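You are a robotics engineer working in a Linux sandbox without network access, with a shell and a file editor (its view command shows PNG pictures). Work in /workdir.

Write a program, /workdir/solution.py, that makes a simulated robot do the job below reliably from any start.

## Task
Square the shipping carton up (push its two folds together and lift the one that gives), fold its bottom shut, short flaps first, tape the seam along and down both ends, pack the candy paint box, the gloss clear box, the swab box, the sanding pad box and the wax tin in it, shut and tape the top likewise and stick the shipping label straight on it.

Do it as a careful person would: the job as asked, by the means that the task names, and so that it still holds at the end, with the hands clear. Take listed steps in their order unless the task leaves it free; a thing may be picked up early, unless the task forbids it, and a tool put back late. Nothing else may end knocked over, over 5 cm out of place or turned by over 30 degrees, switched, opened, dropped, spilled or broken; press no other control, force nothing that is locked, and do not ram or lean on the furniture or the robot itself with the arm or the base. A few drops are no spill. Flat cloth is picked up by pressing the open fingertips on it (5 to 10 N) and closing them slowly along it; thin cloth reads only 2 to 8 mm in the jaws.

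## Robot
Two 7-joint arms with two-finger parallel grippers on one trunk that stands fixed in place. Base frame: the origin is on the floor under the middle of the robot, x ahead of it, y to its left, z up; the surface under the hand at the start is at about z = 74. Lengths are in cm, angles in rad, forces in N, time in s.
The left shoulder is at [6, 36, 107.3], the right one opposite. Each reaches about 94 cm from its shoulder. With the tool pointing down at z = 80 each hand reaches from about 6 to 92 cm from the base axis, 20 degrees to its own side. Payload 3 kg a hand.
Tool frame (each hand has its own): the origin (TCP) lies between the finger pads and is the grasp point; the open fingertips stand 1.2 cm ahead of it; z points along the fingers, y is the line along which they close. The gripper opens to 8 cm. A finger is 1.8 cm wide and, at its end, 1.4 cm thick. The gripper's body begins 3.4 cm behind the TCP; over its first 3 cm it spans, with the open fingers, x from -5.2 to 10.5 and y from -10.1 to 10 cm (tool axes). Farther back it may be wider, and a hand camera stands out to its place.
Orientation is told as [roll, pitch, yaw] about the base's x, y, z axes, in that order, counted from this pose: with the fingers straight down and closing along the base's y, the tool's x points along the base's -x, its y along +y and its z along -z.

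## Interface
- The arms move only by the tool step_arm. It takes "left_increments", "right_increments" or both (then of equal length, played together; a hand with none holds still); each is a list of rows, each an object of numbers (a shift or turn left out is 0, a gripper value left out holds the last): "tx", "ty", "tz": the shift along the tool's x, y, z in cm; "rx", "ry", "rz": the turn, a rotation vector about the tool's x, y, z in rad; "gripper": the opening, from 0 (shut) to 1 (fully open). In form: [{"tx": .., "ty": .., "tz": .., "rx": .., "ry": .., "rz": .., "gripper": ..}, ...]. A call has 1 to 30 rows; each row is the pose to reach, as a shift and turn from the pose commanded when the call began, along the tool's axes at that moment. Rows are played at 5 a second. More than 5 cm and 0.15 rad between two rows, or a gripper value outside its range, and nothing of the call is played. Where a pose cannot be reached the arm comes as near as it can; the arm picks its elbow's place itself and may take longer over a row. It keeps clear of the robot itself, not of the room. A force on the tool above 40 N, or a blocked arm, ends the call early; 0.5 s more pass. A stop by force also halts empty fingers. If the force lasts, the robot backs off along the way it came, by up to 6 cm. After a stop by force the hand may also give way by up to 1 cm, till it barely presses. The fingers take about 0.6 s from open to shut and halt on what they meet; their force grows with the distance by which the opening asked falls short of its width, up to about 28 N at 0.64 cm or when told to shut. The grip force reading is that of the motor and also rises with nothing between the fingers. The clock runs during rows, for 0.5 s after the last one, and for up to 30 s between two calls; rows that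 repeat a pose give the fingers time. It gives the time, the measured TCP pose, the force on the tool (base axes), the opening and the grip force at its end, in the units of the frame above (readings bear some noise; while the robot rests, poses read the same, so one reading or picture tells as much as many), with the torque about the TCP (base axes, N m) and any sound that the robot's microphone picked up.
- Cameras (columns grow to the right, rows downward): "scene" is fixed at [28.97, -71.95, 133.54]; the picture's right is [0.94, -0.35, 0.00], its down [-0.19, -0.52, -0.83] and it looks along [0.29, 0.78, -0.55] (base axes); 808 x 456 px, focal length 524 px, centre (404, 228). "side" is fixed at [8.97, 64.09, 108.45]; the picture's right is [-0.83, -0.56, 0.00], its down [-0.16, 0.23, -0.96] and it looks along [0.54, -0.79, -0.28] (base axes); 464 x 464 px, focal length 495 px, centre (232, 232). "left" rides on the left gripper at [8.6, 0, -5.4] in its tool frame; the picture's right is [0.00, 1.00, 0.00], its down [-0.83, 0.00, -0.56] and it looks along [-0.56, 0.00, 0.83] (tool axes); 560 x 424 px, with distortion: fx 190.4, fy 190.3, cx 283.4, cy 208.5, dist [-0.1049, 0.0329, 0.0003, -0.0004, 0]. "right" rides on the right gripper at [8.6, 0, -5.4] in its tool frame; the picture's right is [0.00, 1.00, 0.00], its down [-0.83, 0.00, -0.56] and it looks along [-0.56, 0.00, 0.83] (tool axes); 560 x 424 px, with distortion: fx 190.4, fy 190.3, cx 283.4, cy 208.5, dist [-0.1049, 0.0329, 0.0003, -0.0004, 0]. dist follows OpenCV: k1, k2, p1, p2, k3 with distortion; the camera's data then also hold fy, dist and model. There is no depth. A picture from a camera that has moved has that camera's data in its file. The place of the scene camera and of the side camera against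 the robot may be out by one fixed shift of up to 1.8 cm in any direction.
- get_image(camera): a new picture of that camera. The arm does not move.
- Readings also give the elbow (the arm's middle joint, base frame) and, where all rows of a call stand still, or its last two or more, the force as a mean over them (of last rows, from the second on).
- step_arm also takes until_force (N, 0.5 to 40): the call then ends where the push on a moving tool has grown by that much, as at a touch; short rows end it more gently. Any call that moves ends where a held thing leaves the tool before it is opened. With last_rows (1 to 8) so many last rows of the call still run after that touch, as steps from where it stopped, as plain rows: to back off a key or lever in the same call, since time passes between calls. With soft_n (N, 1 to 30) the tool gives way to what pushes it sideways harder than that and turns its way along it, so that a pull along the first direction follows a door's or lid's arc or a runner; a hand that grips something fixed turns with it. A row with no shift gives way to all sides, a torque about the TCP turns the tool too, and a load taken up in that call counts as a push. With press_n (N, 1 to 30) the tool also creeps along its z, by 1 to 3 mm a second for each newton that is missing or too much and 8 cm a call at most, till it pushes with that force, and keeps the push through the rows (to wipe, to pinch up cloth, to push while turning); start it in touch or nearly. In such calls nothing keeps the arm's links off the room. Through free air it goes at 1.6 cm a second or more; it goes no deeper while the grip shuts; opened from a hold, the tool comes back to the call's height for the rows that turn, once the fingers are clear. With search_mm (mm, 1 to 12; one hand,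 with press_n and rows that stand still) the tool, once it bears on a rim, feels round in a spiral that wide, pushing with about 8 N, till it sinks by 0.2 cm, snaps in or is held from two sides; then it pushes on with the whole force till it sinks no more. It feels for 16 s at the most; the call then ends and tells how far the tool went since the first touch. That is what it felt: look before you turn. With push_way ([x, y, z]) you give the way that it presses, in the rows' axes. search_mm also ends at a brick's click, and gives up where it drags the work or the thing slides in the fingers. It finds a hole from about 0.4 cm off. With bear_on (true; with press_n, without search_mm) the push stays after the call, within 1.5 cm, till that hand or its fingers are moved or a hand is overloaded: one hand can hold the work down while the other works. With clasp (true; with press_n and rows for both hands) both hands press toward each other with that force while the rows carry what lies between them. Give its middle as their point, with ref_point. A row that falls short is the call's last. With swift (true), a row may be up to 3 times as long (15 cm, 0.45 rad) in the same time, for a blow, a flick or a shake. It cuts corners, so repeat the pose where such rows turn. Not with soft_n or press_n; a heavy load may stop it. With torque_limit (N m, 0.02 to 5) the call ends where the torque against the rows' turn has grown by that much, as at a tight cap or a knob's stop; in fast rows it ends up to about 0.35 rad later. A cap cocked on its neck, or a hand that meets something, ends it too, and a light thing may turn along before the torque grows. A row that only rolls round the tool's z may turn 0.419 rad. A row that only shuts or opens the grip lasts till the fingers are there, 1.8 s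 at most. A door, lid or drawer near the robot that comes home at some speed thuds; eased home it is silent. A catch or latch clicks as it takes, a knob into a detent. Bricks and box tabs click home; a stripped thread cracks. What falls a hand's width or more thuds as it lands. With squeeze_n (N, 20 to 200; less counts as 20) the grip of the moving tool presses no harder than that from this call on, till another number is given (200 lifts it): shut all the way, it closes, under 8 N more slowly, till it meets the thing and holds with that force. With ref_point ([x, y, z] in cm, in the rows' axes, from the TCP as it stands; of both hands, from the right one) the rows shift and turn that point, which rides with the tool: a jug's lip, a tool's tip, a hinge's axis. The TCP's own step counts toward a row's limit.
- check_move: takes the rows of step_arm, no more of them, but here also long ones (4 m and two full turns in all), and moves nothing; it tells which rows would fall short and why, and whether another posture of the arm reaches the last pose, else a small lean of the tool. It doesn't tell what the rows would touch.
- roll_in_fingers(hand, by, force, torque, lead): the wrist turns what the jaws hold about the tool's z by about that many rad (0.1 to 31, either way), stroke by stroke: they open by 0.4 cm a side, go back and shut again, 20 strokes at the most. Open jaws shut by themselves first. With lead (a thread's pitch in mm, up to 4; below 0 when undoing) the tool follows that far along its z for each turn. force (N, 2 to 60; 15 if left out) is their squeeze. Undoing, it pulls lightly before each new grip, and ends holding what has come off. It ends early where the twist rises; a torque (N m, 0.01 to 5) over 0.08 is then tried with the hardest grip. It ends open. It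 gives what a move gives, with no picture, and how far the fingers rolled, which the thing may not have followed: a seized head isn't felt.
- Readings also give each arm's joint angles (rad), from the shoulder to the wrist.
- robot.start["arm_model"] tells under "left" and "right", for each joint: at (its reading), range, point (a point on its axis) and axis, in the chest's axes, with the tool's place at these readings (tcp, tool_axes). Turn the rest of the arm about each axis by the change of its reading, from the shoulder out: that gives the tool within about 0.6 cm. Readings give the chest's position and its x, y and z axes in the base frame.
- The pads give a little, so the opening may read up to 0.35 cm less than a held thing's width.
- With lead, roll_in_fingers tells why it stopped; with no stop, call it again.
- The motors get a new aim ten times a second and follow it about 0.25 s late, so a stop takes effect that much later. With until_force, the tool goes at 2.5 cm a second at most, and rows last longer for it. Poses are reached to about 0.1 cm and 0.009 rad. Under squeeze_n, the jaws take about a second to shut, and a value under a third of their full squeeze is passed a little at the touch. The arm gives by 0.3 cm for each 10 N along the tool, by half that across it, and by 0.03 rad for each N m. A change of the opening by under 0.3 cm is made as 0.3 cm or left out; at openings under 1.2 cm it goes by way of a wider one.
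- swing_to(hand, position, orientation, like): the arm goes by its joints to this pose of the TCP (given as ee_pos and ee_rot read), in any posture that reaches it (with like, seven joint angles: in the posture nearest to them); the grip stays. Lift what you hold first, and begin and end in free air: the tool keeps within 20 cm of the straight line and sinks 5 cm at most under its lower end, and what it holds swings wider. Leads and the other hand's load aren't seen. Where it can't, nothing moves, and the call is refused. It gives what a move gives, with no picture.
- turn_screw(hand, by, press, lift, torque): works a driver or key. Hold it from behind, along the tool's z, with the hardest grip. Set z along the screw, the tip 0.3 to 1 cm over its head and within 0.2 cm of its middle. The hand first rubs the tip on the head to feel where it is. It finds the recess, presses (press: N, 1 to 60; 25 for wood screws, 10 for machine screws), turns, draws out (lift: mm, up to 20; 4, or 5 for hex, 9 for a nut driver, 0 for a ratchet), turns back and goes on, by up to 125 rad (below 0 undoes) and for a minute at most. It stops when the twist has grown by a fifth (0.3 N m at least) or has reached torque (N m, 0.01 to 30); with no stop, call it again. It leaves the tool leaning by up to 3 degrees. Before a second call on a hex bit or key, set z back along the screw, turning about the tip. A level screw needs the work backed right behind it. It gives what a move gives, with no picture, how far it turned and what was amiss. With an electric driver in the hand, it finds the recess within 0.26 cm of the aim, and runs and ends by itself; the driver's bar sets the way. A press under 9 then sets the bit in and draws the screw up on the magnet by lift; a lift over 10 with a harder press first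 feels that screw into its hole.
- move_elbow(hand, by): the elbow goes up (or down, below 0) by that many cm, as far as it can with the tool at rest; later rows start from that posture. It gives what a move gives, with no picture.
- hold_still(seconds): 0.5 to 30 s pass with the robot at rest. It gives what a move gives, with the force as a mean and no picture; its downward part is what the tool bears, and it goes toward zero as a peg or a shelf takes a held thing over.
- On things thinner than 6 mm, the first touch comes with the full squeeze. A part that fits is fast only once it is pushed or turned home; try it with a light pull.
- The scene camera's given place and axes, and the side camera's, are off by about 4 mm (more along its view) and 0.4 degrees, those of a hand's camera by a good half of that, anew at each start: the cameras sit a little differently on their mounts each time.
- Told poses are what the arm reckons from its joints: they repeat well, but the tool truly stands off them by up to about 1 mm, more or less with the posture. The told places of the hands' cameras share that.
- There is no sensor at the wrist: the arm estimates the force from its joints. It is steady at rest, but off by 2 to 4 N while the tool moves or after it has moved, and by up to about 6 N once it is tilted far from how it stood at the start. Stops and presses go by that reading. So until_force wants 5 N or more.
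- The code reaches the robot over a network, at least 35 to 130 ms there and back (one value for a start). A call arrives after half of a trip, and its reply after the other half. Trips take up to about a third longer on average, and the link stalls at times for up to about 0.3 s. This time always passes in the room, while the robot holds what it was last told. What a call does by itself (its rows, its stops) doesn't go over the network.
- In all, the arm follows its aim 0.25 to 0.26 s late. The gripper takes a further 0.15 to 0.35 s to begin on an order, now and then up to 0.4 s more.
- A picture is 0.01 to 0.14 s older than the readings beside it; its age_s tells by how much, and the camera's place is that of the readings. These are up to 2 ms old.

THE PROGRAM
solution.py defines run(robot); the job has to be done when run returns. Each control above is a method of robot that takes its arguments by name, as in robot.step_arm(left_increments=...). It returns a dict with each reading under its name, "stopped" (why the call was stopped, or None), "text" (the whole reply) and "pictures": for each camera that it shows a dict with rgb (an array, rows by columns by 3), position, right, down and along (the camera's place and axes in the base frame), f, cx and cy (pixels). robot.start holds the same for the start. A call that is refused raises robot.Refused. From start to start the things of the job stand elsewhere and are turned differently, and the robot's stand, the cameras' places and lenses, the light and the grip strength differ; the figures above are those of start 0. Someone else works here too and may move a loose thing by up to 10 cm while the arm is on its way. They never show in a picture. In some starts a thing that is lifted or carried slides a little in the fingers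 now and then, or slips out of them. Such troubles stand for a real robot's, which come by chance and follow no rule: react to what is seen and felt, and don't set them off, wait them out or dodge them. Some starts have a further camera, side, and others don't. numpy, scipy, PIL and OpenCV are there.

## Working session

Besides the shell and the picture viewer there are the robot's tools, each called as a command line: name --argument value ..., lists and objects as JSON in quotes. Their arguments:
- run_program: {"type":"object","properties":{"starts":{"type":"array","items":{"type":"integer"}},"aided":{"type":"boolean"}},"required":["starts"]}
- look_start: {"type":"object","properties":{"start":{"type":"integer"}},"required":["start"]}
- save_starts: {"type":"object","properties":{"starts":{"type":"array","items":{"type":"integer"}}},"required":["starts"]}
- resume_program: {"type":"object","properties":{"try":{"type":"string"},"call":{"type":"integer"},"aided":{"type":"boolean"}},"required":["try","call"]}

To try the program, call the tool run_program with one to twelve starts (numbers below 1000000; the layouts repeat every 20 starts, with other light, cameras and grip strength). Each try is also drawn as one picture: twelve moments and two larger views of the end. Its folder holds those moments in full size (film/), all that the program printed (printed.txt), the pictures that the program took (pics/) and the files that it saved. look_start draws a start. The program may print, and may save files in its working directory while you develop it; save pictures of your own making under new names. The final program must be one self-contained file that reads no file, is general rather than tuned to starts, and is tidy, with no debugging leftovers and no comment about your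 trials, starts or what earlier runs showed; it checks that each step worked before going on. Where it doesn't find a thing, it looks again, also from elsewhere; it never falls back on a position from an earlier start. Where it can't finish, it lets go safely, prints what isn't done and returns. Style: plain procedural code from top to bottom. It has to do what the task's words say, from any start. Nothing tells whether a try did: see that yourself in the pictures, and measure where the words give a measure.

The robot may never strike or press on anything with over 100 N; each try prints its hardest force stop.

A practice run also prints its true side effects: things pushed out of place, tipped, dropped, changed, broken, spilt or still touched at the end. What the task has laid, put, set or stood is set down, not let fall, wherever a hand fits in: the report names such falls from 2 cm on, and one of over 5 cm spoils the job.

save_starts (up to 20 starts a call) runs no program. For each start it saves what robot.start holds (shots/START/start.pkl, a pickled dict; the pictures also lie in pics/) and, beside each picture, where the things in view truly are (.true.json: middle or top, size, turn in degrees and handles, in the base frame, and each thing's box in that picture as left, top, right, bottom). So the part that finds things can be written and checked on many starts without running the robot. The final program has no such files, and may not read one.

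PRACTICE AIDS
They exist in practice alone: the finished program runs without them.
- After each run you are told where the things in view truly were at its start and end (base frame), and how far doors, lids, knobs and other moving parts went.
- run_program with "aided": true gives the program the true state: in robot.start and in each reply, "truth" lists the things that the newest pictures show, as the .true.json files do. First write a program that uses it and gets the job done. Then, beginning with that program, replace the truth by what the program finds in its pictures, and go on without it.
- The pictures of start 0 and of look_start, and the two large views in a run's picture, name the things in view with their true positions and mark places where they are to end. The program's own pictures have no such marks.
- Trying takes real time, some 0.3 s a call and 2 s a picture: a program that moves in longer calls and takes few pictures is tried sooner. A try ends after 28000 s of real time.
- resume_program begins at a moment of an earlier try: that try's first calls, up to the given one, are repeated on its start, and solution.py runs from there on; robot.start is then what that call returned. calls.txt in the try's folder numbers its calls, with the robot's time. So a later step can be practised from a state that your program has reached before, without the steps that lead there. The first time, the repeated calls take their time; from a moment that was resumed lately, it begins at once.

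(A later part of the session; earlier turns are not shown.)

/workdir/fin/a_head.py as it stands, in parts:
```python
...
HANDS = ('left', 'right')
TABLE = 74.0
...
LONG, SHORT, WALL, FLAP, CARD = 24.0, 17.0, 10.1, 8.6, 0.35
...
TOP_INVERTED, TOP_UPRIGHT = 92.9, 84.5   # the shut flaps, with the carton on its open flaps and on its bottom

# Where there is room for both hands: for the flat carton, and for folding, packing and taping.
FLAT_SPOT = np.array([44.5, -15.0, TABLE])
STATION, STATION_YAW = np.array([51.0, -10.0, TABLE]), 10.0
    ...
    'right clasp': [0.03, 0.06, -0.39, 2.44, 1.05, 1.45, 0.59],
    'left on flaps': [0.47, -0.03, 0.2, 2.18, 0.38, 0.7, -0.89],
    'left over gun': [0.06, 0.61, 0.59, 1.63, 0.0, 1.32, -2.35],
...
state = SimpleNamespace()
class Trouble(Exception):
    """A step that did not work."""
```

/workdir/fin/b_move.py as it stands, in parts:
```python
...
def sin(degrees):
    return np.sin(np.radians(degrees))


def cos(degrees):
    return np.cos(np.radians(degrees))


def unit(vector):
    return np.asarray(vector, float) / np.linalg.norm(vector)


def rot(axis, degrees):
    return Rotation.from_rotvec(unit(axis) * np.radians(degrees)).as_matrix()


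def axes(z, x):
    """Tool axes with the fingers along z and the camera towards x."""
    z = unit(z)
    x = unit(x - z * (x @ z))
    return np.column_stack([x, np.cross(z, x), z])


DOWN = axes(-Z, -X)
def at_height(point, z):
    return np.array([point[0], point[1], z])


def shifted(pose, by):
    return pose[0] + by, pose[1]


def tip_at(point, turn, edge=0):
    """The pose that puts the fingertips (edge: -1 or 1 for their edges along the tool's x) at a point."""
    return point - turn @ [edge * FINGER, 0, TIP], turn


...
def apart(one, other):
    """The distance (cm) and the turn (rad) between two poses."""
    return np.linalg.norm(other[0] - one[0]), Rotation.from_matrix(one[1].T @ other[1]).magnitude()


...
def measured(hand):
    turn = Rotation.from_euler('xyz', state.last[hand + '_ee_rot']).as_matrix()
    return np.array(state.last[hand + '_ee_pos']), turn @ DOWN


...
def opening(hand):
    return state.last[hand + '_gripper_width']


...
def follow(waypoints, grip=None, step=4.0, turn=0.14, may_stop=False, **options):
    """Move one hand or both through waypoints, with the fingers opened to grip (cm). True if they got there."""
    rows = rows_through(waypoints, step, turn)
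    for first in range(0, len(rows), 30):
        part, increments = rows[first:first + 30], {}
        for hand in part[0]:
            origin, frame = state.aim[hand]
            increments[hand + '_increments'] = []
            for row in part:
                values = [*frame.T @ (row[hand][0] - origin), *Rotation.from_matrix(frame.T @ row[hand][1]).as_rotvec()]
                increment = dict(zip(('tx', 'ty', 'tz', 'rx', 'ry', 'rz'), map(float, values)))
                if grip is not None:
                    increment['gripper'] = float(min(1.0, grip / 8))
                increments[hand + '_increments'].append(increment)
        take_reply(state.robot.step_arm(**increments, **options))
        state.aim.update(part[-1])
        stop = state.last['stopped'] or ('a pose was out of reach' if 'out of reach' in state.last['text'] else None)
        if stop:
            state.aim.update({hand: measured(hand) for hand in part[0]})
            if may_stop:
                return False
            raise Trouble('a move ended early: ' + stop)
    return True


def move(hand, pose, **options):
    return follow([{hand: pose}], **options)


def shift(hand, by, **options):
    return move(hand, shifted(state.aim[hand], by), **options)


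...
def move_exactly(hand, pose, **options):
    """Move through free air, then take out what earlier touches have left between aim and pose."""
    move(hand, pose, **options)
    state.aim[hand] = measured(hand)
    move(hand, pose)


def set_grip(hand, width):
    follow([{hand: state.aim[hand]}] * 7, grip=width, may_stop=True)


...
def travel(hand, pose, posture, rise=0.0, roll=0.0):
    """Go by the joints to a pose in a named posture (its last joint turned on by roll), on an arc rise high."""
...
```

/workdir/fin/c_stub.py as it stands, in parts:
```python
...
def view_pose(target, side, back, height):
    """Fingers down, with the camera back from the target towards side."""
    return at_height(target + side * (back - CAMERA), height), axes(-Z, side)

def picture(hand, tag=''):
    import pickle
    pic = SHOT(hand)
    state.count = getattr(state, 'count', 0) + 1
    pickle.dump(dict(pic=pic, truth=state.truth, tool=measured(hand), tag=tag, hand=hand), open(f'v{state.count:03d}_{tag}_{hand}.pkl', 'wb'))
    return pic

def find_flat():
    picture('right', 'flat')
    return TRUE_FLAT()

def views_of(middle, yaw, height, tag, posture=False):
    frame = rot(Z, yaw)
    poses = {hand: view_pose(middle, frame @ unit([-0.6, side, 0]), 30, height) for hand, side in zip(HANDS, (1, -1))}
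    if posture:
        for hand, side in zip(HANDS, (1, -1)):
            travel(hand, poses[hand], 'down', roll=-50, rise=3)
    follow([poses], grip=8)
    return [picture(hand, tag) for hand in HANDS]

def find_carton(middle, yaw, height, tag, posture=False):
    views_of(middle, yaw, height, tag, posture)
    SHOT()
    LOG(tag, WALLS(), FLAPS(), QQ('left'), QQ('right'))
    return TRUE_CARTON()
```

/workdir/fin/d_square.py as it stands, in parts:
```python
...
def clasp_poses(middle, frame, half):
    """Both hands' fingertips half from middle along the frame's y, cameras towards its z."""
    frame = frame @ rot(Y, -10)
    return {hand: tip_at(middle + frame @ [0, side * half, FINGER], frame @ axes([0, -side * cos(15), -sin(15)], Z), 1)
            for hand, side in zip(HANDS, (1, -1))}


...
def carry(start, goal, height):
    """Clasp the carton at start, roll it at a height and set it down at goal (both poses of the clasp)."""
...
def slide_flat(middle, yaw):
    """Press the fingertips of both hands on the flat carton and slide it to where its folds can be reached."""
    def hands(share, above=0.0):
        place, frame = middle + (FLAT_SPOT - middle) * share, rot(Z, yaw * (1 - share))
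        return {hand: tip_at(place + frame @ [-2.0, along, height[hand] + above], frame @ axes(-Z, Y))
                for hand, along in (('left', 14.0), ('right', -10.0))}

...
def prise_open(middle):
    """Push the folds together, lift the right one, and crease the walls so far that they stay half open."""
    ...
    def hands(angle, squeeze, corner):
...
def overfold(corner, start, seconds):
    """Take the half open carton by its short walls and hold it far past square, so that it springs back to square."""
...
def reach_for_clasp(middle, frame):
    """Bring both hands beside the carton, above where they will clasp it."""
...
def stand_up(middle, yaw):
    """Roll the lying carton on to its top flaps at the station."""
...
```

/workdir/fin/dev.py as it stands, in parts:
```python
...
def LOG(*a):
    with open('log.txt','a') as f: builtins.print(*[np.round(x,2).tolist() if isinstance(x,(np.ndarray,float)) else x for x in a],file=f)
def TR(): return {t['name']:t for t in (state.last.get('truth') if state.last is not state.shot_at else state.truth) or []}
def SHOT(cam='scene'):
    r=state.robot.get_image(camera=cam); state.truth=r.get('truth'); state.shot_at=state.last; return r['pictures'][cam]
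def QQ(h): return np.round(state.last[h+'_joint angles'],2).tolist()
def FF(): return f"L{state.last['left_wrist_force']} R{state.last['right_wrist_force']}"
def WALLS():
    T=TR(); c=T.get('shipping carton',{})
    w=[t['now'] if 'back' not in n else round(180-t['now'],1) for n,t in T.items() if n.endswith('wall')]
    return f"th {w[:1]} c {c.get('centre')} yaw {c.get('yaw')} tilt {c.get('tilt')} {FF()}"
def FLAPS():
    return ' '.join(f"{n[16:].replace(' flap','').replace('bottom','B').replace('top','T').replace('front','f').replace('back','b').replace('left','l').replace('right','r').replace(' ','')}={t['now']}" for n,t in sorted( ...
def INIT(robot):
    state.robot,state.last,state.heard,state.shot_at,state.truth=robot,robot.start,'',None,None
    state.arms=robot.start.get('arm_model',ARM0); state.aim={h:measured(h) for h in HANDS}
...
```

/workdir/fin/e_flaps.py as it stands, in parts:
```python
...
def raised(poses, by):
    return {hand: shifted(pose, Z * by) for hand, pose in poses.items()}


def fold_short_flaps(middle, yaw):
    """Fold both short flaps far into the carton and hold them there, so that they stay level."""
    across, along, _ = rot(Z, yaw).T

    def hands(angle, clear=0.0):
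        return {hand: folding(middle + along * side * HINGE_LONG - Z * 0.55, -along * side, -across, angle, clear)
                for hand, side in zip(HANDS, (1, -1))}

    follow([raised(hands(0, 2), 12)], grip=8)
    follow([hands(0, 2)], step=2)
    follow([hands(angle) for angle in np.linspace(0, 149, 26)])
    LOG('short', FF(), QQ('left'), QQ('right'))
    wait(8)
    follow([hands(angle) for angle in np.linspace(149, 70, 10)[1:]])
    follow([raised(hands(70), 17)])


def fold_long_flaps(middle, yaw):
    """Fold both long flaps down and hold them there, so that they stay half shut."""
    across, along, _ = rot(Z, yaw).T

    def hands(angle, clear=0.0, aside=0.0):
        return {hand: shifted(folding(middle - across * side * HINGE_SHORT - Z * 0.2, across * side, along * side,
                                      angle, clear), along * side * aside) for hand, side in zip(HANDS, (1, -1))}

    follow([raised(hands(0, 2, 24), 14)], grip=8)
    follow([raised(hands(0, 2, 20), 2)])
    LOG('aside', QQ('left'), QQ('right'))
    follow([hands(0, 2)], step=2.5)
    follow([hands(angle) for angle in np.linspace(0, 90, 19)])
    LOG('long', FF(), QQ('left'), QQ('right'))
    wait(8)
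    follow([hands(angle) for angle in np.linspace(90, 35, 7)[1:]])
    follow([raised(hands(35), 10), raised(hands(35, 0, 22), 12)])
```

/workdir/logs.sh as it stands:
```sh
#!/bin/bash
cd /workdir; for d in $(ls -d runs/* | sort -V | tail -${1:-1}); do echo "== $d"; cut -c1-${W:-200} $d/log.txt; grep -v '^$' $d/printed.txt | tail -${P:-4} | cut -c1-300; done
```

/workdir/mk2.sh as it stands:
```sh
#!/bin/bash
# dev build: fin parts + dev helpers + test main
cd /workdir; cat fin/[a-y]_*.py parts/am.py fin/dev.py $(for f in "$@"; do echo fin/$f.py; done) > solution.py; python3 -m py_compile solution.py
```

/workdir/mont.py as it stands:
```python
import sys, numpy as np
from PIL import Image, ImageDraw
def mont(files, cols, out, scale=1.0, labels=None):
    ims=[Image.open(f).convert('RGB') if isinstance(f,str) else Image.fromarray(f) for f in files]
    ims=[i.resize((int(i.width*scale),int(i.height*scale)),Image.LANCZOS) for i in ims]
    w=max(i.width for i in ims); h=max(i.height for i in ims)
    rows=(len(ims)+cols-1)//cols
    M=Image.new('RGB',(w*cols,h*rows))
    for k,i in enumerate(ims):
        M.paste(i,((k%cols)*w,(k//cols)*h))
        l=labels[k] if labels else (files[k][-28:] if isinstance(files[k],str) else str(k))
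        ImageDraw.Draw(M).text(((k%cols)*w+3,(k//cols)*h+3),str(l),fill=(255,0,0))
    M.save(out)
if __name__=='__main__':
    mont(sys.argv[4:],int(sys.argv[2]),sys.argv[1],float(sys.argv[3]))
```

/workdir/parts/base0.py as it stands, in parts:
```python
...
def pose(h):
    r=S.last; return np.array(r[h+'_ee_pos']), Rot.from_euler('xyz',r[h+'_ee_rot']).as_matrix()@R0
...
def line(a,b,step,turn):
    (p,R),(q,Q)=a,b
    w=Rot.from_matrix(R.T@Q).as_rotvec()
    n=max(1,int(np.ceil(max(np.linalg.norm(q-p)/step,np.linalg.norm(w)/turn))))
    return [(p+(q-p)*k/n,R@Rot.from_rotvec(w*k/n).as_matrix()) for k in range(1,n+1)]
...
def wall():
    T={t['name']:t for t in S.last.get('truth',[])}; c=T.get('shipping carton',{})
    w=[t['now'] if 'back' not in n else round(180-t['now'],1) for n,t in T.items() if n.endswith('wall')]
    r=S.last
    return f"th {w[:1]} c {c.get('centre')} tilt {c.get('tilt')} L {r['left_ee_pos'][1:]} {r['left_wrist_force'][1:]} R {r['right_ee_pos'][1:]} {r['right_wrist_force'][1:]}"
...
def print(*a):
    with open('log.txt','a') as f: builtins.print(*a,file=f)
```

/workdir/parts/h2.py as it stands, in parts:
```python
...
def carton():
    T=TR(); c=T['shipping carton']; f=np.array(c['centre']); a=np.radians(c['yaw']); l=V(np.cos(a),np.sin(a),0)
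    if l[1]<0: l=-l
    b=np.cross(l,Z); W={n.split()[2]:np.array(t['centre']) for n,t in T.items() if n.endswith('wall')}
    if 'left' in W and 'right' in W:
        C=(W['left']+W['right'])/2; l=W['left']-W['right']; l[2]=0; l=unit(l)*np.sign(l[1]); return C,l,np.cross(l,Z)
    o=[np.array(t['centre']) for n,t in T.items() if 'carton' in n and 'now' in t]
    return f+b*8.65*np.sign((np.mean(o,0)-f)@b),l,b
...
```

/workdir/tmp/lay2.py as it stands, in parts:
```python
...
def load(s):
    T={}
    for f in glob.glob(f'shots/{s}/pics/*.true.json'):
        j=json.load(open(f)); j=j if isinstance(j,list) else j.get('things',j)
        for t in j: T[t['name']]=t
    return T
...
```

```bash
cd /workdir; python3 - <<'EOF'
s=open('fin/b_move.py').read()
s=s.replace("""        stop = state.last['stopped'] or ('a pose was out of reach' if 'out of reach' in state.last['text'] else None)
        if stop:
            state.aim.update({hand: measured(hand) for hand in part[0]})
            if may_stop:
""","""        stop = state.last['stopped']
        if stop or 'out of reach' in state.last['text']:
            LOG('!!', stop, [line[:230] for line in state.last['text'].split('\\n') if 'out of reach' in line])
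            state.aim.update({hand: measured(hand) for hand in part[0]})
            if not stop and all(np.less(apart(state.aim[hand], pose), (1.5, 0.1)).all() for hand, pose in part[-1].items()):
                continue
            if may_stop:
""").replace("raise Trouble('a move ended early: ' + stop)","raise Trouble('a move ended early: ' + (stop or 'out of reach'))")
open('fin/b_move.py','w').write(s)
s=open('fin/a_head.py').read()
s=s.replace("""    'left on flaps'""","""    'left at front flap': [0.38, -0.5, 0.6, 2.7, -0.1, 0.7, -0.35],
    'right at back flap': [-0.3, 0.74, 0.75, 1.2, -0.4, 1.72, -1.35],
    'left on flaps'""")
open('fin/a_head.py','w').write(s)
s=open('fin/e_flaps.py').read()
s=s.replace("def fold_short_flaps(middle, yaw):","def fold_short_flaps(middle, yaw, as_far_as):").replace("np.linspace(0, 149, 26)","np.linspace(0, as_far_as, 26)").replace("np.linspace(149, 70, 10)","np.linspace(as_far_as, 55, 10)").replace("raised(hands(70), 17)","raised(hands(55), 14)")
s=s.replace("""    follow([raised(hands(0, 2, 24), 14)], grip=8)
    follow([raised(hands(0, 2, 20), 2)])
    LOG('aside', QQ('left'), QQ('right'))
""","""    for hand, posture in zip(HANDS, ('at front flap', 'at back flap')):
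        travel(hand, raised(hands(0, 2, 20), 12)[hand], posture)
    follow([raised(hands(0, 2, 18), 2)], grip=8)
""").replace("""    follow([hands(angle) for angle in np.linspace(90, 35, 7)[1:]])
    follow([raised(hands(35), 10), raised(hands(35, 0, 22), 12)])
""","""    follow([hands(angle) for angle in np.linspace(90, 25, 8)[1:]])
    follow([raised(hands(25, 0, 18), 2), raised(hands(25, 0, 22), 12)])
""")
open('fin/e_flaps.py','w').write(s)
s=open('fin/d_square.py').read()
s+='''def turn_over(middle, yaw):
    """Roll the carton twice, from its open flaps on to its bottom."""
    grasp, frame = at_height(middle, 88.5), rot(Z, yaw) @ rot(Y, 90)
    reach_for_clasp(grasp, frame)
    lying = np.array([44.0, -11.0, TABLE + CARD + SHORT / 2])
    carry((grasp, frame), (lying, np.eye(3)), 95)
    grasp = lying + [88.5 - TOP_INVERTED + 8.3, 0, 5.05]
    follow([clasp_poses(grasp + Z * 3, frame, 14.5) for frame in (np.eye(3), rot(Y, 90))])
    frame = rot(Z, STATION_YAW)
    carry((grasp, rot(Y, 90)), (STATION + frame @ [-5.05, 0, 8.3], frame), 96)
    follow([clasp_poses(at_height(STATION, 102), frame, 20)])


'''
open('fin/d_square.py','w').write(s)
EOF
cat > fin/f_tape.py <<'EOF'
# ---------------------------------------------------------------- taping

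def holding_gun(origin, frame):
    """The right hand's pose that puts the gun at this pose."""
    offset, inner = state.gun
    turn = frame @ inner.T
    return origin - turn @ offset, turn


def rolling(point, along, lean):
    """The right hand's pose with the gun's roller at a point and its handle trailing by lean."""
    forward, to_roll = along * sin(lean) - Z * cos(lean), -along * cos(lean) - Z * sin(lean)
    frame = np.column_stack([forward, to_roll, np.cross(forward, to_roll)])
    return holding_gun(point - frame @ GUN_ROLLER, frame)


def take_gun():
    """Pick the tape gun up by the front of its handle. Gives the pose in which it lay."""
    grip = axes([sin(35), 0, -cos(35)], X)
    state.gun = -grip.T @ GUN_GRIP, grip.T
    travel('right', (np.array([46.5, -48.0, 94.0]), grip), 'at gun', rise=8)
    rest = find_gun()
    move('right', shifted(holding_gun(*rest), Z * 8), grip=4.4)
    rest = find_gun()
    move('right', holding_gun(*rest), step=1.5)
    set_grip('right', 0)
    shift('right', Z * 12, step=1)
    measure_gun()
    return rest


def put_gun_back(rest):
    travel('right', shifted(holding_gun(*rest), Z * 14), 'at gun', rise=8)
    measure_gun()
    move('right', shifted(holding_gun(*rest), Z * 1.5), step=2)
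    move('right', shifted(holding_gun(*rest), -Z * 0.1), step=0.5)
    set_grip('right', 4.4)
    shift('right', Z * 12, step=2)


def tape_seam(middle, yaw):
    """Hold the flaps shut and run the tape up the right wall, along the seam and down the left wall."""
    across, along, _ = rot(Z, yaw).T
    high = middle[2] > (TOP_INVERTED + TOP_UPRIGHT) / 2
    midway = 12 if high else 0

    def gun(way, height, lean):
        return rolling(middle + along * way + Z * height, along, lean)

    def hop(*place):
        move_exactly('right', gun(*place), step=1, turn=0.1)

    def roll_on(start, end, towards, newtons, settle=8):
        state.aim['right'] = gun(*start)
        count = int(max(np.hypot(*np.subtract(end, start)[:2]) / 0.7, abs(end[2] - start[2]) / 3.5)) + 1
        places = [start] * settle + list(np.linspace(start, end, count + 1)[1:])
        follow([{'right': gun(*place)} for place in places], press_n=newtons,
               push_way=(state.aim['right'][1].T @ towards).tolist())
        LOG(end, WHERE(middle, yaw), state.heard, FF(), SLIP(), FLAPS()); state.heard = ''

    travel('right', gun(-19, 3, 45), 'taping high' if high else 'taping low', rise=8)
    measure_gun()
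    holding = axes(-Z * cos(23) - along * sin(23), along)
    travel('left', tip_at(middle + along * 9.5 + Z * 14, holding), 'on flaps')
    move('left', tip_at(middle + along * 9.5 + Z * 7, holding), grip=5.6)
    move('left', tip_at(middle + along * 9.5 - Z * 0.3, holding), step=1)
    move('right', gun(-15, -3, 45))
    hop(-13.9, -3, 45)
    roll_on((-13.9, -3, 45), (-13.9, -0.4, 45), along, 5)
    for place in (-14.6, 0, 45), (-13.4, 1.8, 30), (-11.4, 1.6, 17):
        hop(*place)
    roll_on((-11.4, 1.6, 17), (-3, 1.6, midway), -Z, 6)
    shift('left', Z * 1.5, step=0.5)
    shift('left', along * 3 + Z * 8)
    move('left', (np.array([62.0, 42.0, 112.0]), holding))
    roll_on((-3, 1.6, midway), (11.3, 1.6, -45), -Z, 6, 1)
    for place in (11.5, 2.6, -45), (14, 1.6, -60), (14, -0.5, -72):
        hop(*place)
    holding, spot = axes(-Z - across / 2, across), middle + along * 9 + across * 6
    travel('left', tip_at(spot + across * 10 + along * 6 + Z * 8, holding), 'over gun')
    move('left', tip_at(spot + Z * 2, holding), grip=0)
    move('left', tip_at(spot - Z * 0.5, holding), step=0.5)
    roll_on((14, -0.5, -72), (14, -5.5, -72), -along, 5)
    hop(14.6, -5.5, -72)
    hop(14.4, -5.5, -36)
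    roll_on((14.4, -5.5, -36), (14.4, -5.55, -36), -along, 5)
    hop(15, -5.5, -40)
    shift('left', Z * 3)
    shift('left', across * 10 + along * 6 + Z * 6)
    travel('left', (np.array([62.0, 45.0, 110.0]), DOWN), 'down')
    follow([{'right': gun(*place)} for place in ((16, 6, -40), (-3, 7, 5), (-19, 7, 40))])


EOF
cat > fin/g_pack.py <<'EOF'
# ---------------------------------------------------------------- packing

def pack(good, middle, yaw):
    """Take one of the goods from above and set it down at its place in the carton."""
    across, along, _ = rot(Z, yaw).T
    length, width, height = good.size
    way, over, base, tilt = good.place
    side = 1 if over >= 0 else -1
    off_centre, depth = side * 2.65 - over, 0.4 if height > 3.5 else 0.7

    def taking(top, turn, above=0.0):
        forward = rot(Z, turn) @ X
        return top + forward * off_centre + Z * (above - depth), axes(-Z, -side * forward)

    def setting(share, above):
        lean = rot(across, tilt * share)
        foot = middle + along * way * share + across * over + Z * (base + above + width / 2 * abs(sin(tilt * share)))
        return foot + lean @ (across * off_centre + Z * (height - depth)), lean @ axes(-Z, -side * across)

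    top, turn = find_good(good)
    travel('left', taking(top, turn, 20), 'down', roll=90 * (side - 1))
    move('left', taking(top, turn, 6), grip=width + 2.4)
    top, turn = find_good(good)
    move('left', taking(top, turn), step=1.5)
    set_grip('left', 0)
    LOG(good.name, opening('left'))
    shift('left', Z * 3, step=1.5)
    move('left', (at_height(state.aim['left'][0], 99), state.aim['left'][1]))
    over_carton = at_height(setting(0, 0)[0], 99), setting(0, 0)[1]
    move('left', over_carton)
    picture('left', 'held')
    move('left', setting(0, 7.5 - base / 2), step=2)
    ok = follow([{'left': setting(1, above)} for above in (4.2 - base / 2, 0.5, 0.05)], step=0.8, until_force=8, may_stop=True)
    f = FF()
    set_grip('left', width + 0.5)
    shift('left', -state.aim['left'][1][:, 2] * 2.5, step=1)
    move('left', setting(0, 7.5 - base / 2), step=2)
    move('left', over_carton)
    picture('left', 'packed')
    g = TR().get(good.name, {}); d = np.array(g.get('centre', middle)) - middle
    LOG(ok, f, '->', np.array([d @ along, d @ across, d[2]]), g.get('yaw'), g.get('tilt'), WALLS())


EOF
cat > fin/h_label.py <<'EOF'
# ---------------------------------------------------------------- the label

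def pinching(forward, pitch):
    """Fingers that point forward and down by pitch, one above the other."""
    return axes(forward * cos(pitch) - Z * sin(pitch), np.cross(forward, Z))


def take_label():
    """Pinch the label's free end and peel it off the feeder."""
    edge, forward = find_label()
    turn = pinching(forward, 36)
    travel('right', (edge - forward * 8 + Z * 10, turn), 'at label', rise=5)
    move('right', (edge - forward * 3 + Z * 0.6, turn), grip=4.4, step=2)
    picture('right', 'nearlabel')
    move('right', (edge + forward * 0.9 + Z * 0.6, turn), step=0.8)
    move('right', (edge + forward + Z * 1.1, turn), grip=1.6, step=0.2)
    set_grip('right', 0)
    follow([{'right': shifted(state.aim['right'], -forward * back + Z * up)} for back, up in ((4, 4), (6, 14))], step=0.6)
    picture('right', 'heldlabel')


def stick_label(middle, yaw):
    """Lay the label down beside the seam, free end first, and press it on."""
    across, along, _ = rot(Z, yaw).T
    end = middle + along * 3.3 - across * 4.3

    def laying(slope, above=0.0):
        return end + 10.4 * (Z * sin(slope) - along * cos(slope)) + Z * above, pinching(along, 40)

    travel('right', laying(50, 5), 'labelling')
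    picture('right', 'laylabel')
    follow([{'right': laying(50, 0.8)}] + [{'right': laying(slope)} for slope in np.linspace(46, 12.5, 8)], step=0.5)
    SHOT(); LOG('laid', LAB(middle, yaw))
    pressing = axes(-Z * cos(23) - along * sin(23), along)
    travel('left', tip_at(end + along * 2 + Z * 10, pressing), 'on flaps')
    move('left', tip_at(end - along * 2 + Z * 1.5, pressing), grip=2.8)
    move('left', tip_at(end - along * 2 + Z * 0.1, pressing), step=0.4)
    set_grip('right', 0.8)
    shift('right', -along * 3 + Z * 0.6, step=0.3)
    shift('right', -along * 12 + Z * 10)
    SHOT(); LOG('free', LAB(middle, yaw))
    for way in (1.2, 4.2, 7.2, 10.2):
        shift('left', Z * 1.5)
        move('left', tip_at(end - along * way + Z * 1.2, pressing))
        move('left', tip_at(end - along * way + Z * 0.05, pressing), step=0.4)
        LOG('dab', FF())
    shift('left', Z * 3)
    shift('left', Z * 12 + along * 20)
    SHOT(); LOG('end', LAB(middle, yaw))


EOF
python3 - <<'EOF'
s=open('/workdir/fin/a_head.py').read()
s=s.replace("""# Where there is room""","""# The tape gun, from the middle of its handle: forward, towards the roll, and along the roll's axis.
GUN_GRIP, GUN_ROLLER = np.array([5.0, 0.0, 1.1]), np.array([23.4, -3.45, 0.0])

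# The goods in the order of packing. place: along, across, height above the carton's floor, and the hand's tilt.
BOARD, FLOOR = 74.8, 74.7
GOODS = [SimpleNamespace(name=name, colour=colour, size=size, place=place) for name, colour, size, place in (
    ('candy paint box', 'red', (10.4, 4.0, 3.8), (3.9, 0.0, 0.0, 18)),
    ('gloss clear box', 'blue', (10.4, 4.0, 3.8), (-2.7, 0.0, 0.0, -10)),
    ('swab box', 'green', (8.0, 4.5, 2.2), (0.4, 4.0, 3.8, 0)),
    ('sanding pad box', 'yellow', (7.4, 5.2, 3.0), (0.4, -3.9, 3.8, 0)),
    ('wax tin', 'dark', (5.2, 5.2, 2.6), (0.4, 2.65, 6.0, 0)))]

# Where there is room""")
open('/workdir/fin/a_head.py','w').write(s)
EOF
cat >> fin/c_stub.py <<'EOF'
def find_gun():
    picture('right', 'gun'); g = TR()['red tape gun']
    return np.array(g['handles'][0]), rot(Z, g['yaw'])

def measure_gun():
    picture('right', 'heldgun'); g = TR()['red tape gun']; p, R = measured('right')
    h = R.T @ (np.array(g['handles'][0]) - p); d = R.T @ (np.array(g['centre']) - p) - h
    u = unit([d[0], 0, d[2]]); v = -Y; h[1] = 0
    state.gun = h, np.column_stack([u, v, np.cross(u, v)])
    LOG('gun', np.degrees(np.arctan2(u[2], u[0])), -state.gun[1].T @ h, d @ v, opening('right'))

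def find_good(good):
    picture('left', 'good'); t = TR().get(good.name)
    if not t: SHOT(); t = TR()[good.name]
    return at_height(t['centre'], BOARD + good.size[2]), 0 if 'tin' in good.name else (t['yaw'] + 90) % 180 - 90

def find_label():
    picture('right', 'label'); t = TR()['shipping label']; e = rot(Z, t['yaw'] + 90) @ X
    return np.array(t['centre']) - e * 5.7, e

EOF
cat >> fin/dev.py <<'EOF'
def WHERE(middle,yaw):
    p,R=measured('right'); return rot(Z,yaw).T@(p+R@(state.gun[0]+state.gun[1]@GUN_ROLLER)-middle)
def SLIP():
    g=TR().get('red tape gun')
    if not g: return '?'
    p,R=measured('right'); return np.round(state.gun[1].T@(R.T@(np.array(g['centre'])-p)-state.gun[0])-[9.38,1.69,0],1)
def LAB(middle,yaw):
    t=TR().get('shipping label')
    return t and f"{np.round(rot(Z,yaw).T@(np.array(t['centre'])-middle),1).tolist()} yaw {t['yaw']} tilt {t['tilt']} z {t['foot_top_z']} {FF()}"
EOF
cat > fin/t1.py <<'EOF'
def close(top, far):
    tag = 'B' if top > 90 else 'T'
    middle, yaw = find_carton(STATION, 10, top + 19, tag + 'open', True)
    fold_short_flaps(at_height(middle, top), yaw, far)
    middle, yaw = find_carton(STATION, 10, top + 19, tag + 'short')
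    fold_long_flaps(at_height(middle, top), yaw)
    middle, yaw = find_carton(STATION, 10, top + 19, tag + 'long', True)
    rest = take_gun()
    tape_seam(at_height(middle, top), yaw)
    put_gun_back(rest)
    return find_carton(STATION, 10, top + 19, tag + 'taped', True)

def main(robot):
    INIT(robot)
    follow([{'right': view_pose(FLAT_SPOT, -X, 9, 108), 'left': (np.array([52., 30, 105]), DOWN)}])
    middle, yaw = find_flat(); LOG('flat', middle, yaw)
    slide_flat(middle, yaw)
    follow([{'right': view_pose(FLAT_SPOT, -X, 9, 108), 'left': (np.array([48., 22, 105]), axes(-Z, Y))}])
    middle, yaw = find_flat(); LOG('flat', middle, yaw)
    corner = prise_open(middle)
    overfold(corner, 50, 4.5)
    middle, yaw = find_carton(corner + Y * 12, 0, 106, 'lying', True)
    stand_up(middle, yaw)
    middle, yaw = close(TOP_INVERTED, 149)
    turn_over(middle, yaw)
    middle, yaw = find_carton(STATION, 10, 104, 'upright', True)
    move('right', (np.array([48., -45, 105]), DOWN))
    for good in GOODS:
        travel('left', view_pose(np.array([49., 19.5, 74]), -X, 10, 100), 'down')
        pack(good, at_height(middle, FLOOR), yaw)
    middle, yaw = close(TOP_UPRIGHT, 125)
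    move('right', view_pose(np.array([69., -28, 74]), -X, 8, 98))
    take_label()
    stick_label(at_height(middle, TOP_UPRIGHT), yaw)
    find_carton(STATION, 10, 104, 'done', True)
EOF
./mk2.sh t1
```

```text
(no output)
```

run_program --starts '[4]' --aided true

```text
start 4: the program ran to its end; ended at 291 s after 161 calls; force stops 1, the hardest at 40 N; side effects: pk gun is still touched; picture: runs/047_start4/film.png
truly, at the start (base frame, cm): shipping carton middle [45.7, -8.4, 74.2], turned -78.0 degrees; candy paint box middle [41.4, 27.1, 76.7], turned -14.0 degrees; shipping carton inside top [41.3, -9.3, 82.8], turned -78.0 degrees; gloss clear box middle [56.9, 23.3, 76.7], turned -14.0 degrees; swab box middle [37.6, 17.8, 75.9], turned -14.0 degrees; sanding pad box middle [48.5, 15.1, 76.3], turned -14.0 degrees; wax tin middle [58.6, 12.6, 76.1], turned -104.0 degrees; shipping label middle [69.7, -26.8, 81.5], turned -96.0 degrees; shipping carton back wall middle [49.1, -25.0, 75.2], turned to 178.0 degrees (shut 90.0, open 0.0); shipping carton back top flap middle [58.3, -23.1, 75.2], turned to 0.0 degrees (shut 90.0, open 0.0); shipping carton right wall middle [49.8, -28.5, 74.5], turned to 2.0 degrees (shut 90.0, open 0.0); shipping carton back bottom flap middle [39.9, -26.9, 75.2], turned to 0.0 degrees (shut 90.0, open 0.0); shipping carton right bottom flap middle [41.0, -30.3, 74.5], turned to -0.0 degrees (shut 90.0, open 0.0); red tape gun middle [48.9, -44.9, 76.9], turned 6.0 degrees; label feeder middle [72.3, -27.1, 77.7], turned -96.0 degrees; goods board middle [48.8, 19.6, 74.4], turned -104.0 degrees
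truly, at the end (base frame, cm): shipping carton middle [42.6, -11.7, 87.6], turned -80.0 degrees; candy paint box middle [41.4, 27.1, 76.7], turned -14.0 degrees; shipping carton inside top [51.1, -10.2, 92.1], turned -80.0 degrees; gloss clear box middle [56.9, 23.3, 76.7], turned -14.0 degrees; swab box middle [37.6, 17.8, 75.9], turned -14.0 degrees; sanding pad box middle [48.5, 15.1, 76.3], turned -14.0 degrees; wax tin middle [58.6, 12.6, 76.1], turned -104.0 degrees; shipping label middle [69.7, -26.8, 81.5], turned -96.0 degrees; red tape gun middle [49.1, -45.3, 76.9], turned 8.0 degrees; shipping carton right top flap middle [53.3, -22.2, 78.7], turned to -0.0 degrees (shut 90.0, open 0.0); shipping carton right wall middle [53.3, -22.2, 87.6], turned to 89.8 degrees (shut 90.0, open 0.0); polishing cloth middle [68.8, -67.4, 75.7], its own corners [[69.7, -68.2, 74.1], [74.2, -58.8, 74.1], [71.4, -60.2, 77.4], [61.4, -80.5, 74.1]], 26% lying open; shipping carton right bottom flap middle [52.5, -17.9, 92.3], turned to 90.0 degrees (shut 90.0, open 0.0); label feeder middle [72.3, -27.1, 77.7], turned -96.0 degrees; shipping carton front top flap middle [42.6, -11.7, 78.3], turned to 0.4 degrees (shut 90.0, open 0.0); shipping carton front bottom flap middle [46.8, -10.9, 92.7], turned to 90.3 degrees (shut 90.0, open 0.0)
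truly, parts that move: shipping carton back wall turns from 90 (shut) to 0 (open) degrees: 178 at the start, 45 to 178 on the way, 90.2 at the end; shipping carton back top flap turns from 90 (shut) to 0 (open) degrees: 0 at the start, 0 to 1.7 on the way, 1.7 at the end; shipping carton right wall turns from 90 (shut) to 0 (open) degrees: 2 at the start, 2 to 135 on the way, 89.8 at the end; shipping carton back bottom flap turns from 90 (shut) to 0 (open) degrees: 0 at the start, 0 to 90.3 on the way, 90.3 at the end; shipping carton right bottom flap turns from 90 (shut) to 0 (open) degrees: -0 at the start, -0 to 143.7 on the way, 90 at the end; shipping carton left wall turns from 90 (shut) to 0 (open) degrees: 2 at the start, 2 to 135 on the way, 89.8 at the end; shipping carton front bottom flap turns from 90 (shut) to 0 (open) degrees: 0 at the start, 0 to 90.3 on the way, 90.3 at the end; shipping carton left bottom flap turns from 90 (shut) to 0 (open) degrees: 0 at the start, 0 to 148.1 on the way, 90.1 at the end
```

```bash
cd /workdir; W=330 ./logs.sh 1 | tail -n +12
```

```text
98 th [109.0] c [44.7, -17.9, 74.2] yaw -90.0 tilt 0 L[0.5, -3.8, 2.5] R[-0.2, 0.0, 0.2]
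rest th [90.2] c [44.7, -17.9, 74.2] yaw -90.0 tilt 0 L[0.0, -3.0, -2.4] R[0.2, 0.3, -1.5]
lying th [90.2] c [44.7, -17.9, 74.2] yaw -90.0 tilt 0 L[0.4, -0.8, 0.6] R[0.2, 0.0, 0.4] bB=0.1 bT=0.0 lB=0.1 rB=-0.0 rT=-0.0 [0.44, -0.34, 0.43, 2.43, 0.16, 1.03, -0.27] [0.1, -0.9, -0.06, 2.85, -0.05, 1.2, -0.95]
reach [0.4, 0.06, 0.1, 2.54, 1.91, 1.08, 0.35] [-0.09, 0.07, -0.42, 2.52, 1.06, 1.6, 0.3]
clasp 12.15 7.2
clasp 12.05 9.05
rolled [0.23, 0.3, 0.05, 2.35, 1.72, 1.43, 1.87] [0.1, 0.55, -0.28, 1.96, 1.14, 1.96, 1.9] L[-0.9, 3.8, 2.0] R[-0.6, -6.6, 0.1]
down L[-1.3, 6.7, 4.4] R[0.4, -6.3, 1.8]
Bopen th [84.9] c [42.3, -10.7, 87.6] yaw -79.0 tilt 90 L[-0.1, -2.7, 1.3] R[-0.9, 0.0, -0.4] bB=0.1 fB=0.1 lB=0.0 lT=0.0 rB=-0.0 rT=-0.0 [0.37, -0.41, 0.35, 2.35, 0.15, 1.2, -0.22] [0.17, -0.56, -0.01, 2.49, -0.0, 1.21, -1.03]
short L[1.1, -4.1, 7.2] R[-1.9, 2.3, 5.3] [0.27, 0.21, 0.38, 2.43, 0.56, 0.3, 0.3] [0.14, 0.16, 0.05, 2.4, 0.57, 0.67, -0.47]
Bshort th [89.9] c [42.4, -11.6, 87.6] yaw -80.0 tilt 90 L[-0.2, -1.1, 0.6] R[-0.3, 0.6, 0.1] bB=0.1 fB=0.1 lB=89.5 lT=0.0 rB=86.8 rT=-0.0 [0.4, -0.41, 0.32, 2.35, 0.14, 1.2, -0.21] [0.18, -0.56, -0.02, 2.49, -0.01, 1.21, -1.03]
long L[-6.3, -2.8, 8.4] R[5.7, -0.8, 6.7] [0.28, 0.38, 0.74, 2.09, -0.87, 0.81, 0.2] [-0.18, 0.69, 0.78, 1.63, -0.34, 1.36, -1.07]
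Blong th [89.8] c [42.7, -11.6, 87.6] yaw -80.0 tilt 90 L[1.7, -0.9, 0.7] R[1.2, -0.3, 0.8] bB=49.0 fB=48.6 lB=89.4 lT=0.0 rB=87.4 rT=-0.0 [0.37, -0.42, 0.35, 2.35, 0.15, 1.2, -0.22] [0.15, -0.56, 0.01, 2.49, 0.0, 1.22, -1.05]
gun 35.3 [4.94, 0.0, 1.04] 1.71 2.19
gun 35.36 [5.01, 0.0, 1.06] 1.79 2.19
(-13.9, -0.4, 45) [0.06, -13.4, -0.82] heard: rip, rip L[-1.5, 0.1, 15.3] R[-0.2, -5.2, -3.1] [-0.1, 0.1, -0.0] bB=90.3 fB=90.3 lB=90.4 lT=0.0 rB=90.4
(-3, 1.6, 12) [0.13, -2.67, 1.25] heard: rip, rip, rip L[0.5, -1.8, 11.9] R[-0.6, -1.9, 5.6] [-0.0, 0.1, 0.0] bB=90.3 fB=90.3 lB=90.4 lT=0.0 rB=90.3
(11.3, 1.6, -45) [0.24, 8.45, -0.52] heard: rip, rip, rip L[0.1, -2.0, 0.9] R[0.4, -2.3, 11.1] [-0.4, 0.5, 0.0] bB=90.3 fB=90.3 lB=90.4 lT=0.0 rB=90.3
(14, -5.5, -72) [-0.09, 13.53, -5.61] heard: ripheard: rip, rip L[-0.7, 1.1, 21.1] R[0.0, 3.8, -1.6] [-0.2, 0.1, -0.0] bB=90.3 fB=90.3 lB=90.3 lT=0.0 rB=90.3
(14.4, -5.55, -36) [0.08, 14.02, -5.64] heard: snap L[-0.1, 0.8, 20.9] R[-2.2, 4.2, -2.2] [-0.2, 0.0, 0.0] bB=90.3 fB=90.3 lB=90.2 lT=0.0 rB=90.1
gun 35.25 [5.13, 0.0, 1.09] 1.72 2.19
!! stopped in row 7 (right hand): the force on the tool passed its limit at 40 N (the readings are from after the stop); the commanded pose is now the measured one []
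EXC follow:raise Trouble('a move ended early: ' + (stop or 'out of reac < move:return follow([{hand: pose}], **options) < put_gun_back:move('right', shifted(holding_gun(*rest), Z * 1.5), step=2) < close:put_gun_back(rest) Trouble('a move ended early: stopped in row 7 (right hand): the force on the tool passed its limit at 40 N (
left_ee_pos: [62.06, 45.02, 110.0] | left_ee_rot: [-0.002, -0.002, -0.002] | left_wrist_force: [0.2, -1.7, 0.6] | left_joint angles: [-0.176, 0.038, 0.016, 1.946, 0.002, 1.157, -0.162] | right_ee_pos: [44.92, -46.91, 80.11] | right_ee_rot: [-0.002, 0.632, -3.037] | right_wrist_force: [1.1, 0.2, 4.6] | right_joint angles: [-1.897
```

```bash
cd /workdir; tail -1 runs/047_start4/log.txt | cut -c300-900; tail -6 runs/047_start4/calls.txt; ./py - <<'EOF'
import pickle,glob
from vis import *
fs=sorted(glob.glob('runs/047_start4/v*.pkl')); print([f.split('/')[-1] for f in fs])
ims=[pickle.load(open(f,'rb'))['pic']['rgb'] for f in fs]
mont([ims[i] for i in (2,3,4,5,8,9,10,11,12,13,14)]+[sorted(glob.glob('runs/047_start4/film/*'))[-1]],4,'tmp/m1.png',.85,labels=list(range(12)))
EOF
```

```text
] | right_joint angles: [-1.897, 0.974, 1.075, 2.611, -2.513, 0.365, -1.908] | right joints allow a turn about the tool's z of: [4.712, -2.269] | stops so far: 1, the hardest at 40 N | stopped in row 7 (right hand): the force on the tool passed its limit at 40 N (the readings are from after the stop); the commanded pose is now the measured one
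156 282.2 s swing_to
157 284.1 s swing_to
158 286.3 s swing_to
159 288.5 s swing_to
160 288.6 s get_image
161 290.8 s step_arm
['v001_flat_right.pkl', 'v002_flat_right.pkl', 'v003_lying_left.pkl', 'v004_lying_right.pkl', 'v005_Bopen_left.pkl', 'v006_Bopen_right.pkl', 'v007_Bshort_left.pkl', 'v008_Bshort_right.pkl', 'v009_Blong_left.pkl', 'v010_Blong_right.pkl', 'v011_gun_right.pkl', 'v012_gun_right.pkl', 'v013_heldgun_right.pkl', 'v014_heldgun_right.pkl', 'v015_heldgun_right.pkl']
```

View /workdir/tmp/m1.png

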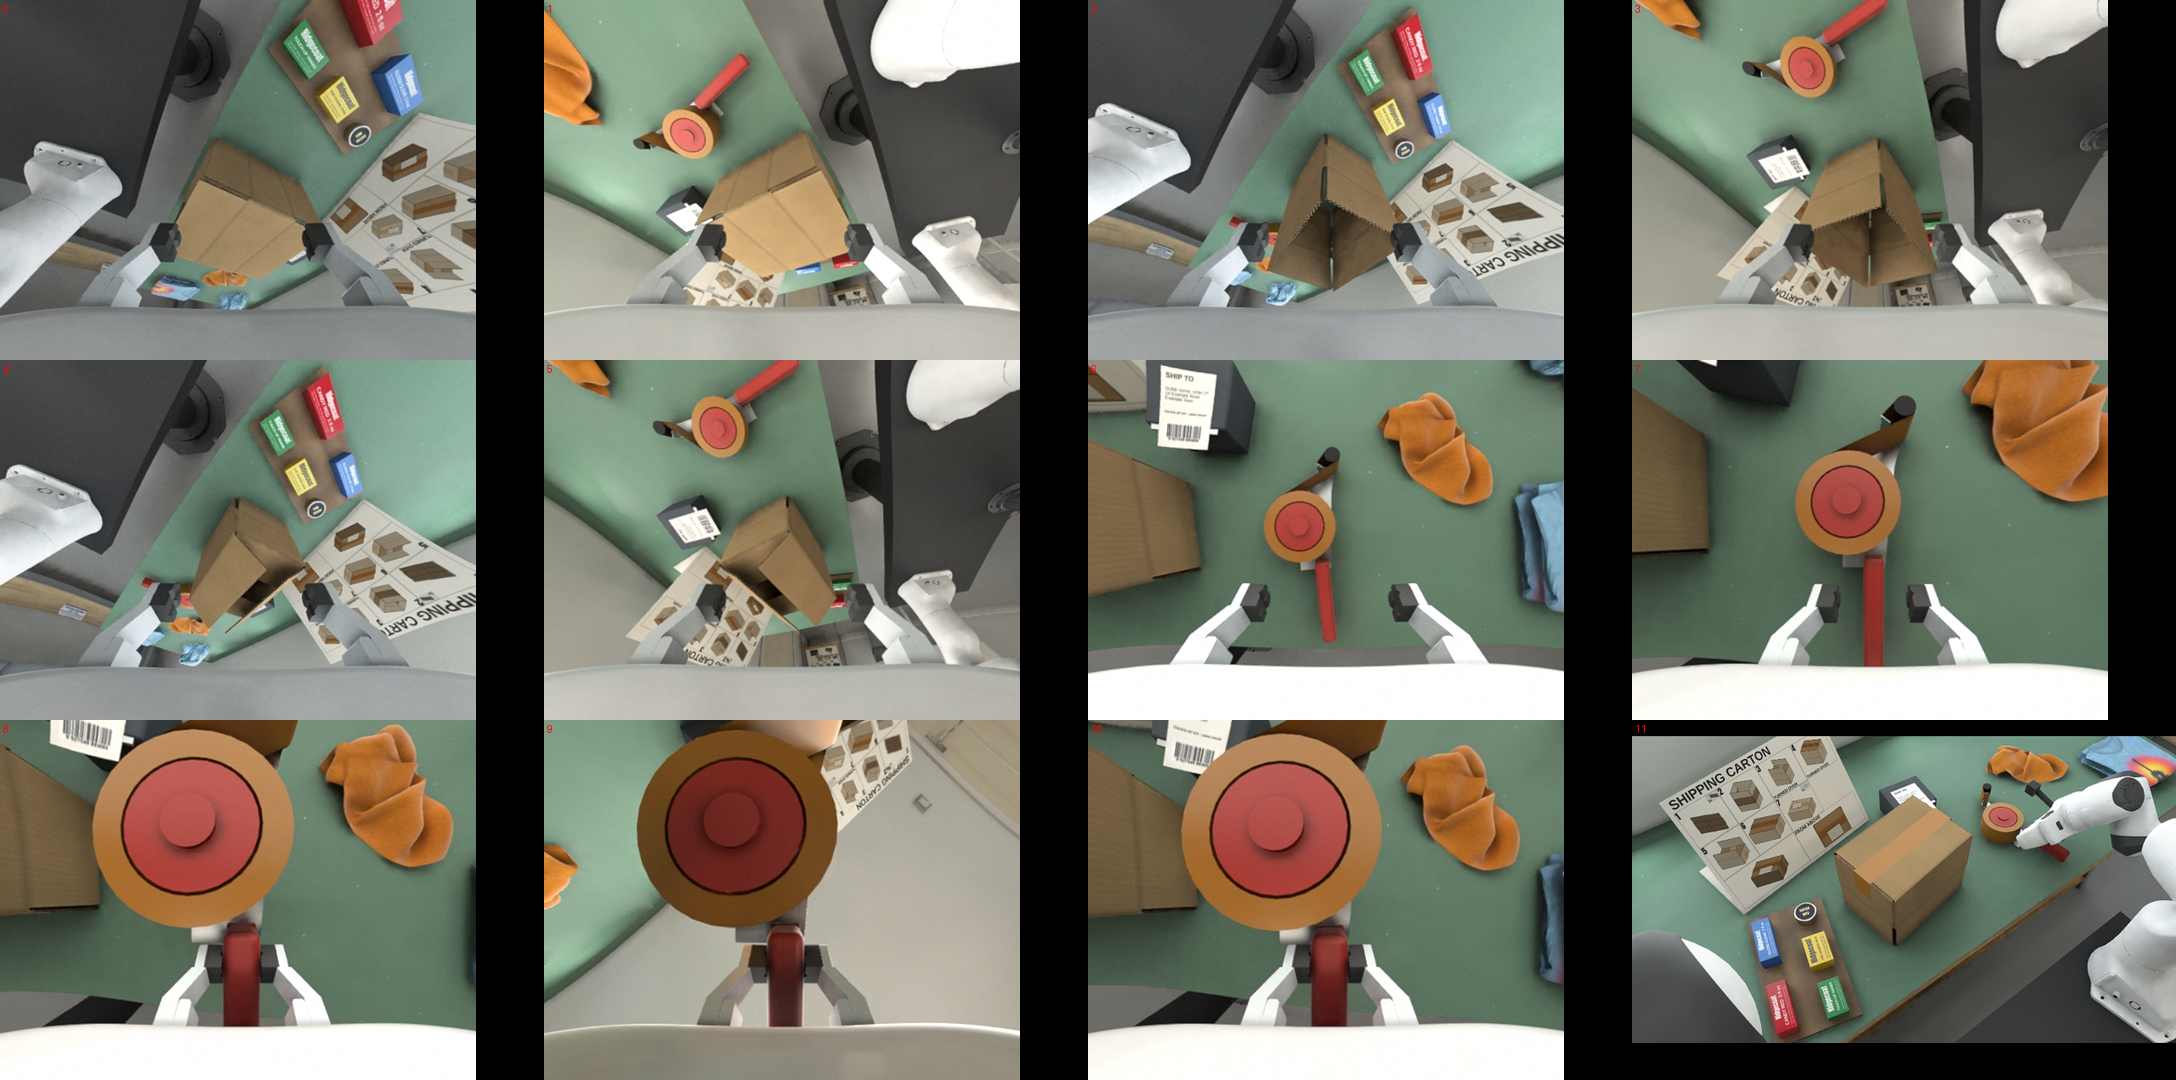

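```bash
cd /workdir; python3 - <<'EOF'
s=open('fin/c_stub.py').read()
s=s.replace("frame @ unit([-0.6, side, 0]), 30, height)","frame @ unit([-0.6, side, 0]), 22, height)")
open('fin/c_stub.py','w').write(s)
s=open('fin/t1.py').read()
open('fin/tc.py','w').write(s[:s.index('def main')].replace('top + 19','top + 23'))
open('fin/t1.py','w').write(s[s.index('def main'):].replace(', 104,',', 108,').replace(', 106,',', 112,'))
EOF
cat > fin/t2.py <<'EOF'
def main(robot):
    INIT(robot); measure_gun()
    p0=state.aim['right'][0][2]
    for z in (86,83,81,80,79.5,79,78.5,78.2,78,77.9):
        move('right',(at_height(state.aim['right'][0],z),state.aim['right'][1]),step=2); g=TR().get('red tape gun',{}); LOG(z,FF(),g.get('centre'),g.get('tilt'),g.get('foot_top_z'),state.heard)
    set_grip('right', 4.4)
    shift('right', Z * 12, step=2)
    middle,yaw=find_carton(STATION, 10, 116, 'Btaped', True)
    turn_over(middle, yaw)
    middle, yaw = find_carton(STATION, 10, 108, 'upright', True)
    move('right', (np.array([48., -45, 105]), DOWN))
    for good in GOODS:
        travel('left', view_pose(np.array([49., 19.5, 74]), -X, 10, 100), 'down')
        pack(good, at_height(middle, FLOOR), yaw)
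    middle, yaw = close(TOP_UPRIGHT, 125)
    move('right', view_pose(np.array([69., -28, 74]), -X, 8, 98))
    take_label()
    stick_label(at_height(middle, TOP_UPRIGHT), yaw)
    find_carton(STATION, 10, 108, 'done', True)
EOF
./mk2.sh tc t2
```

```text
(no output)
```

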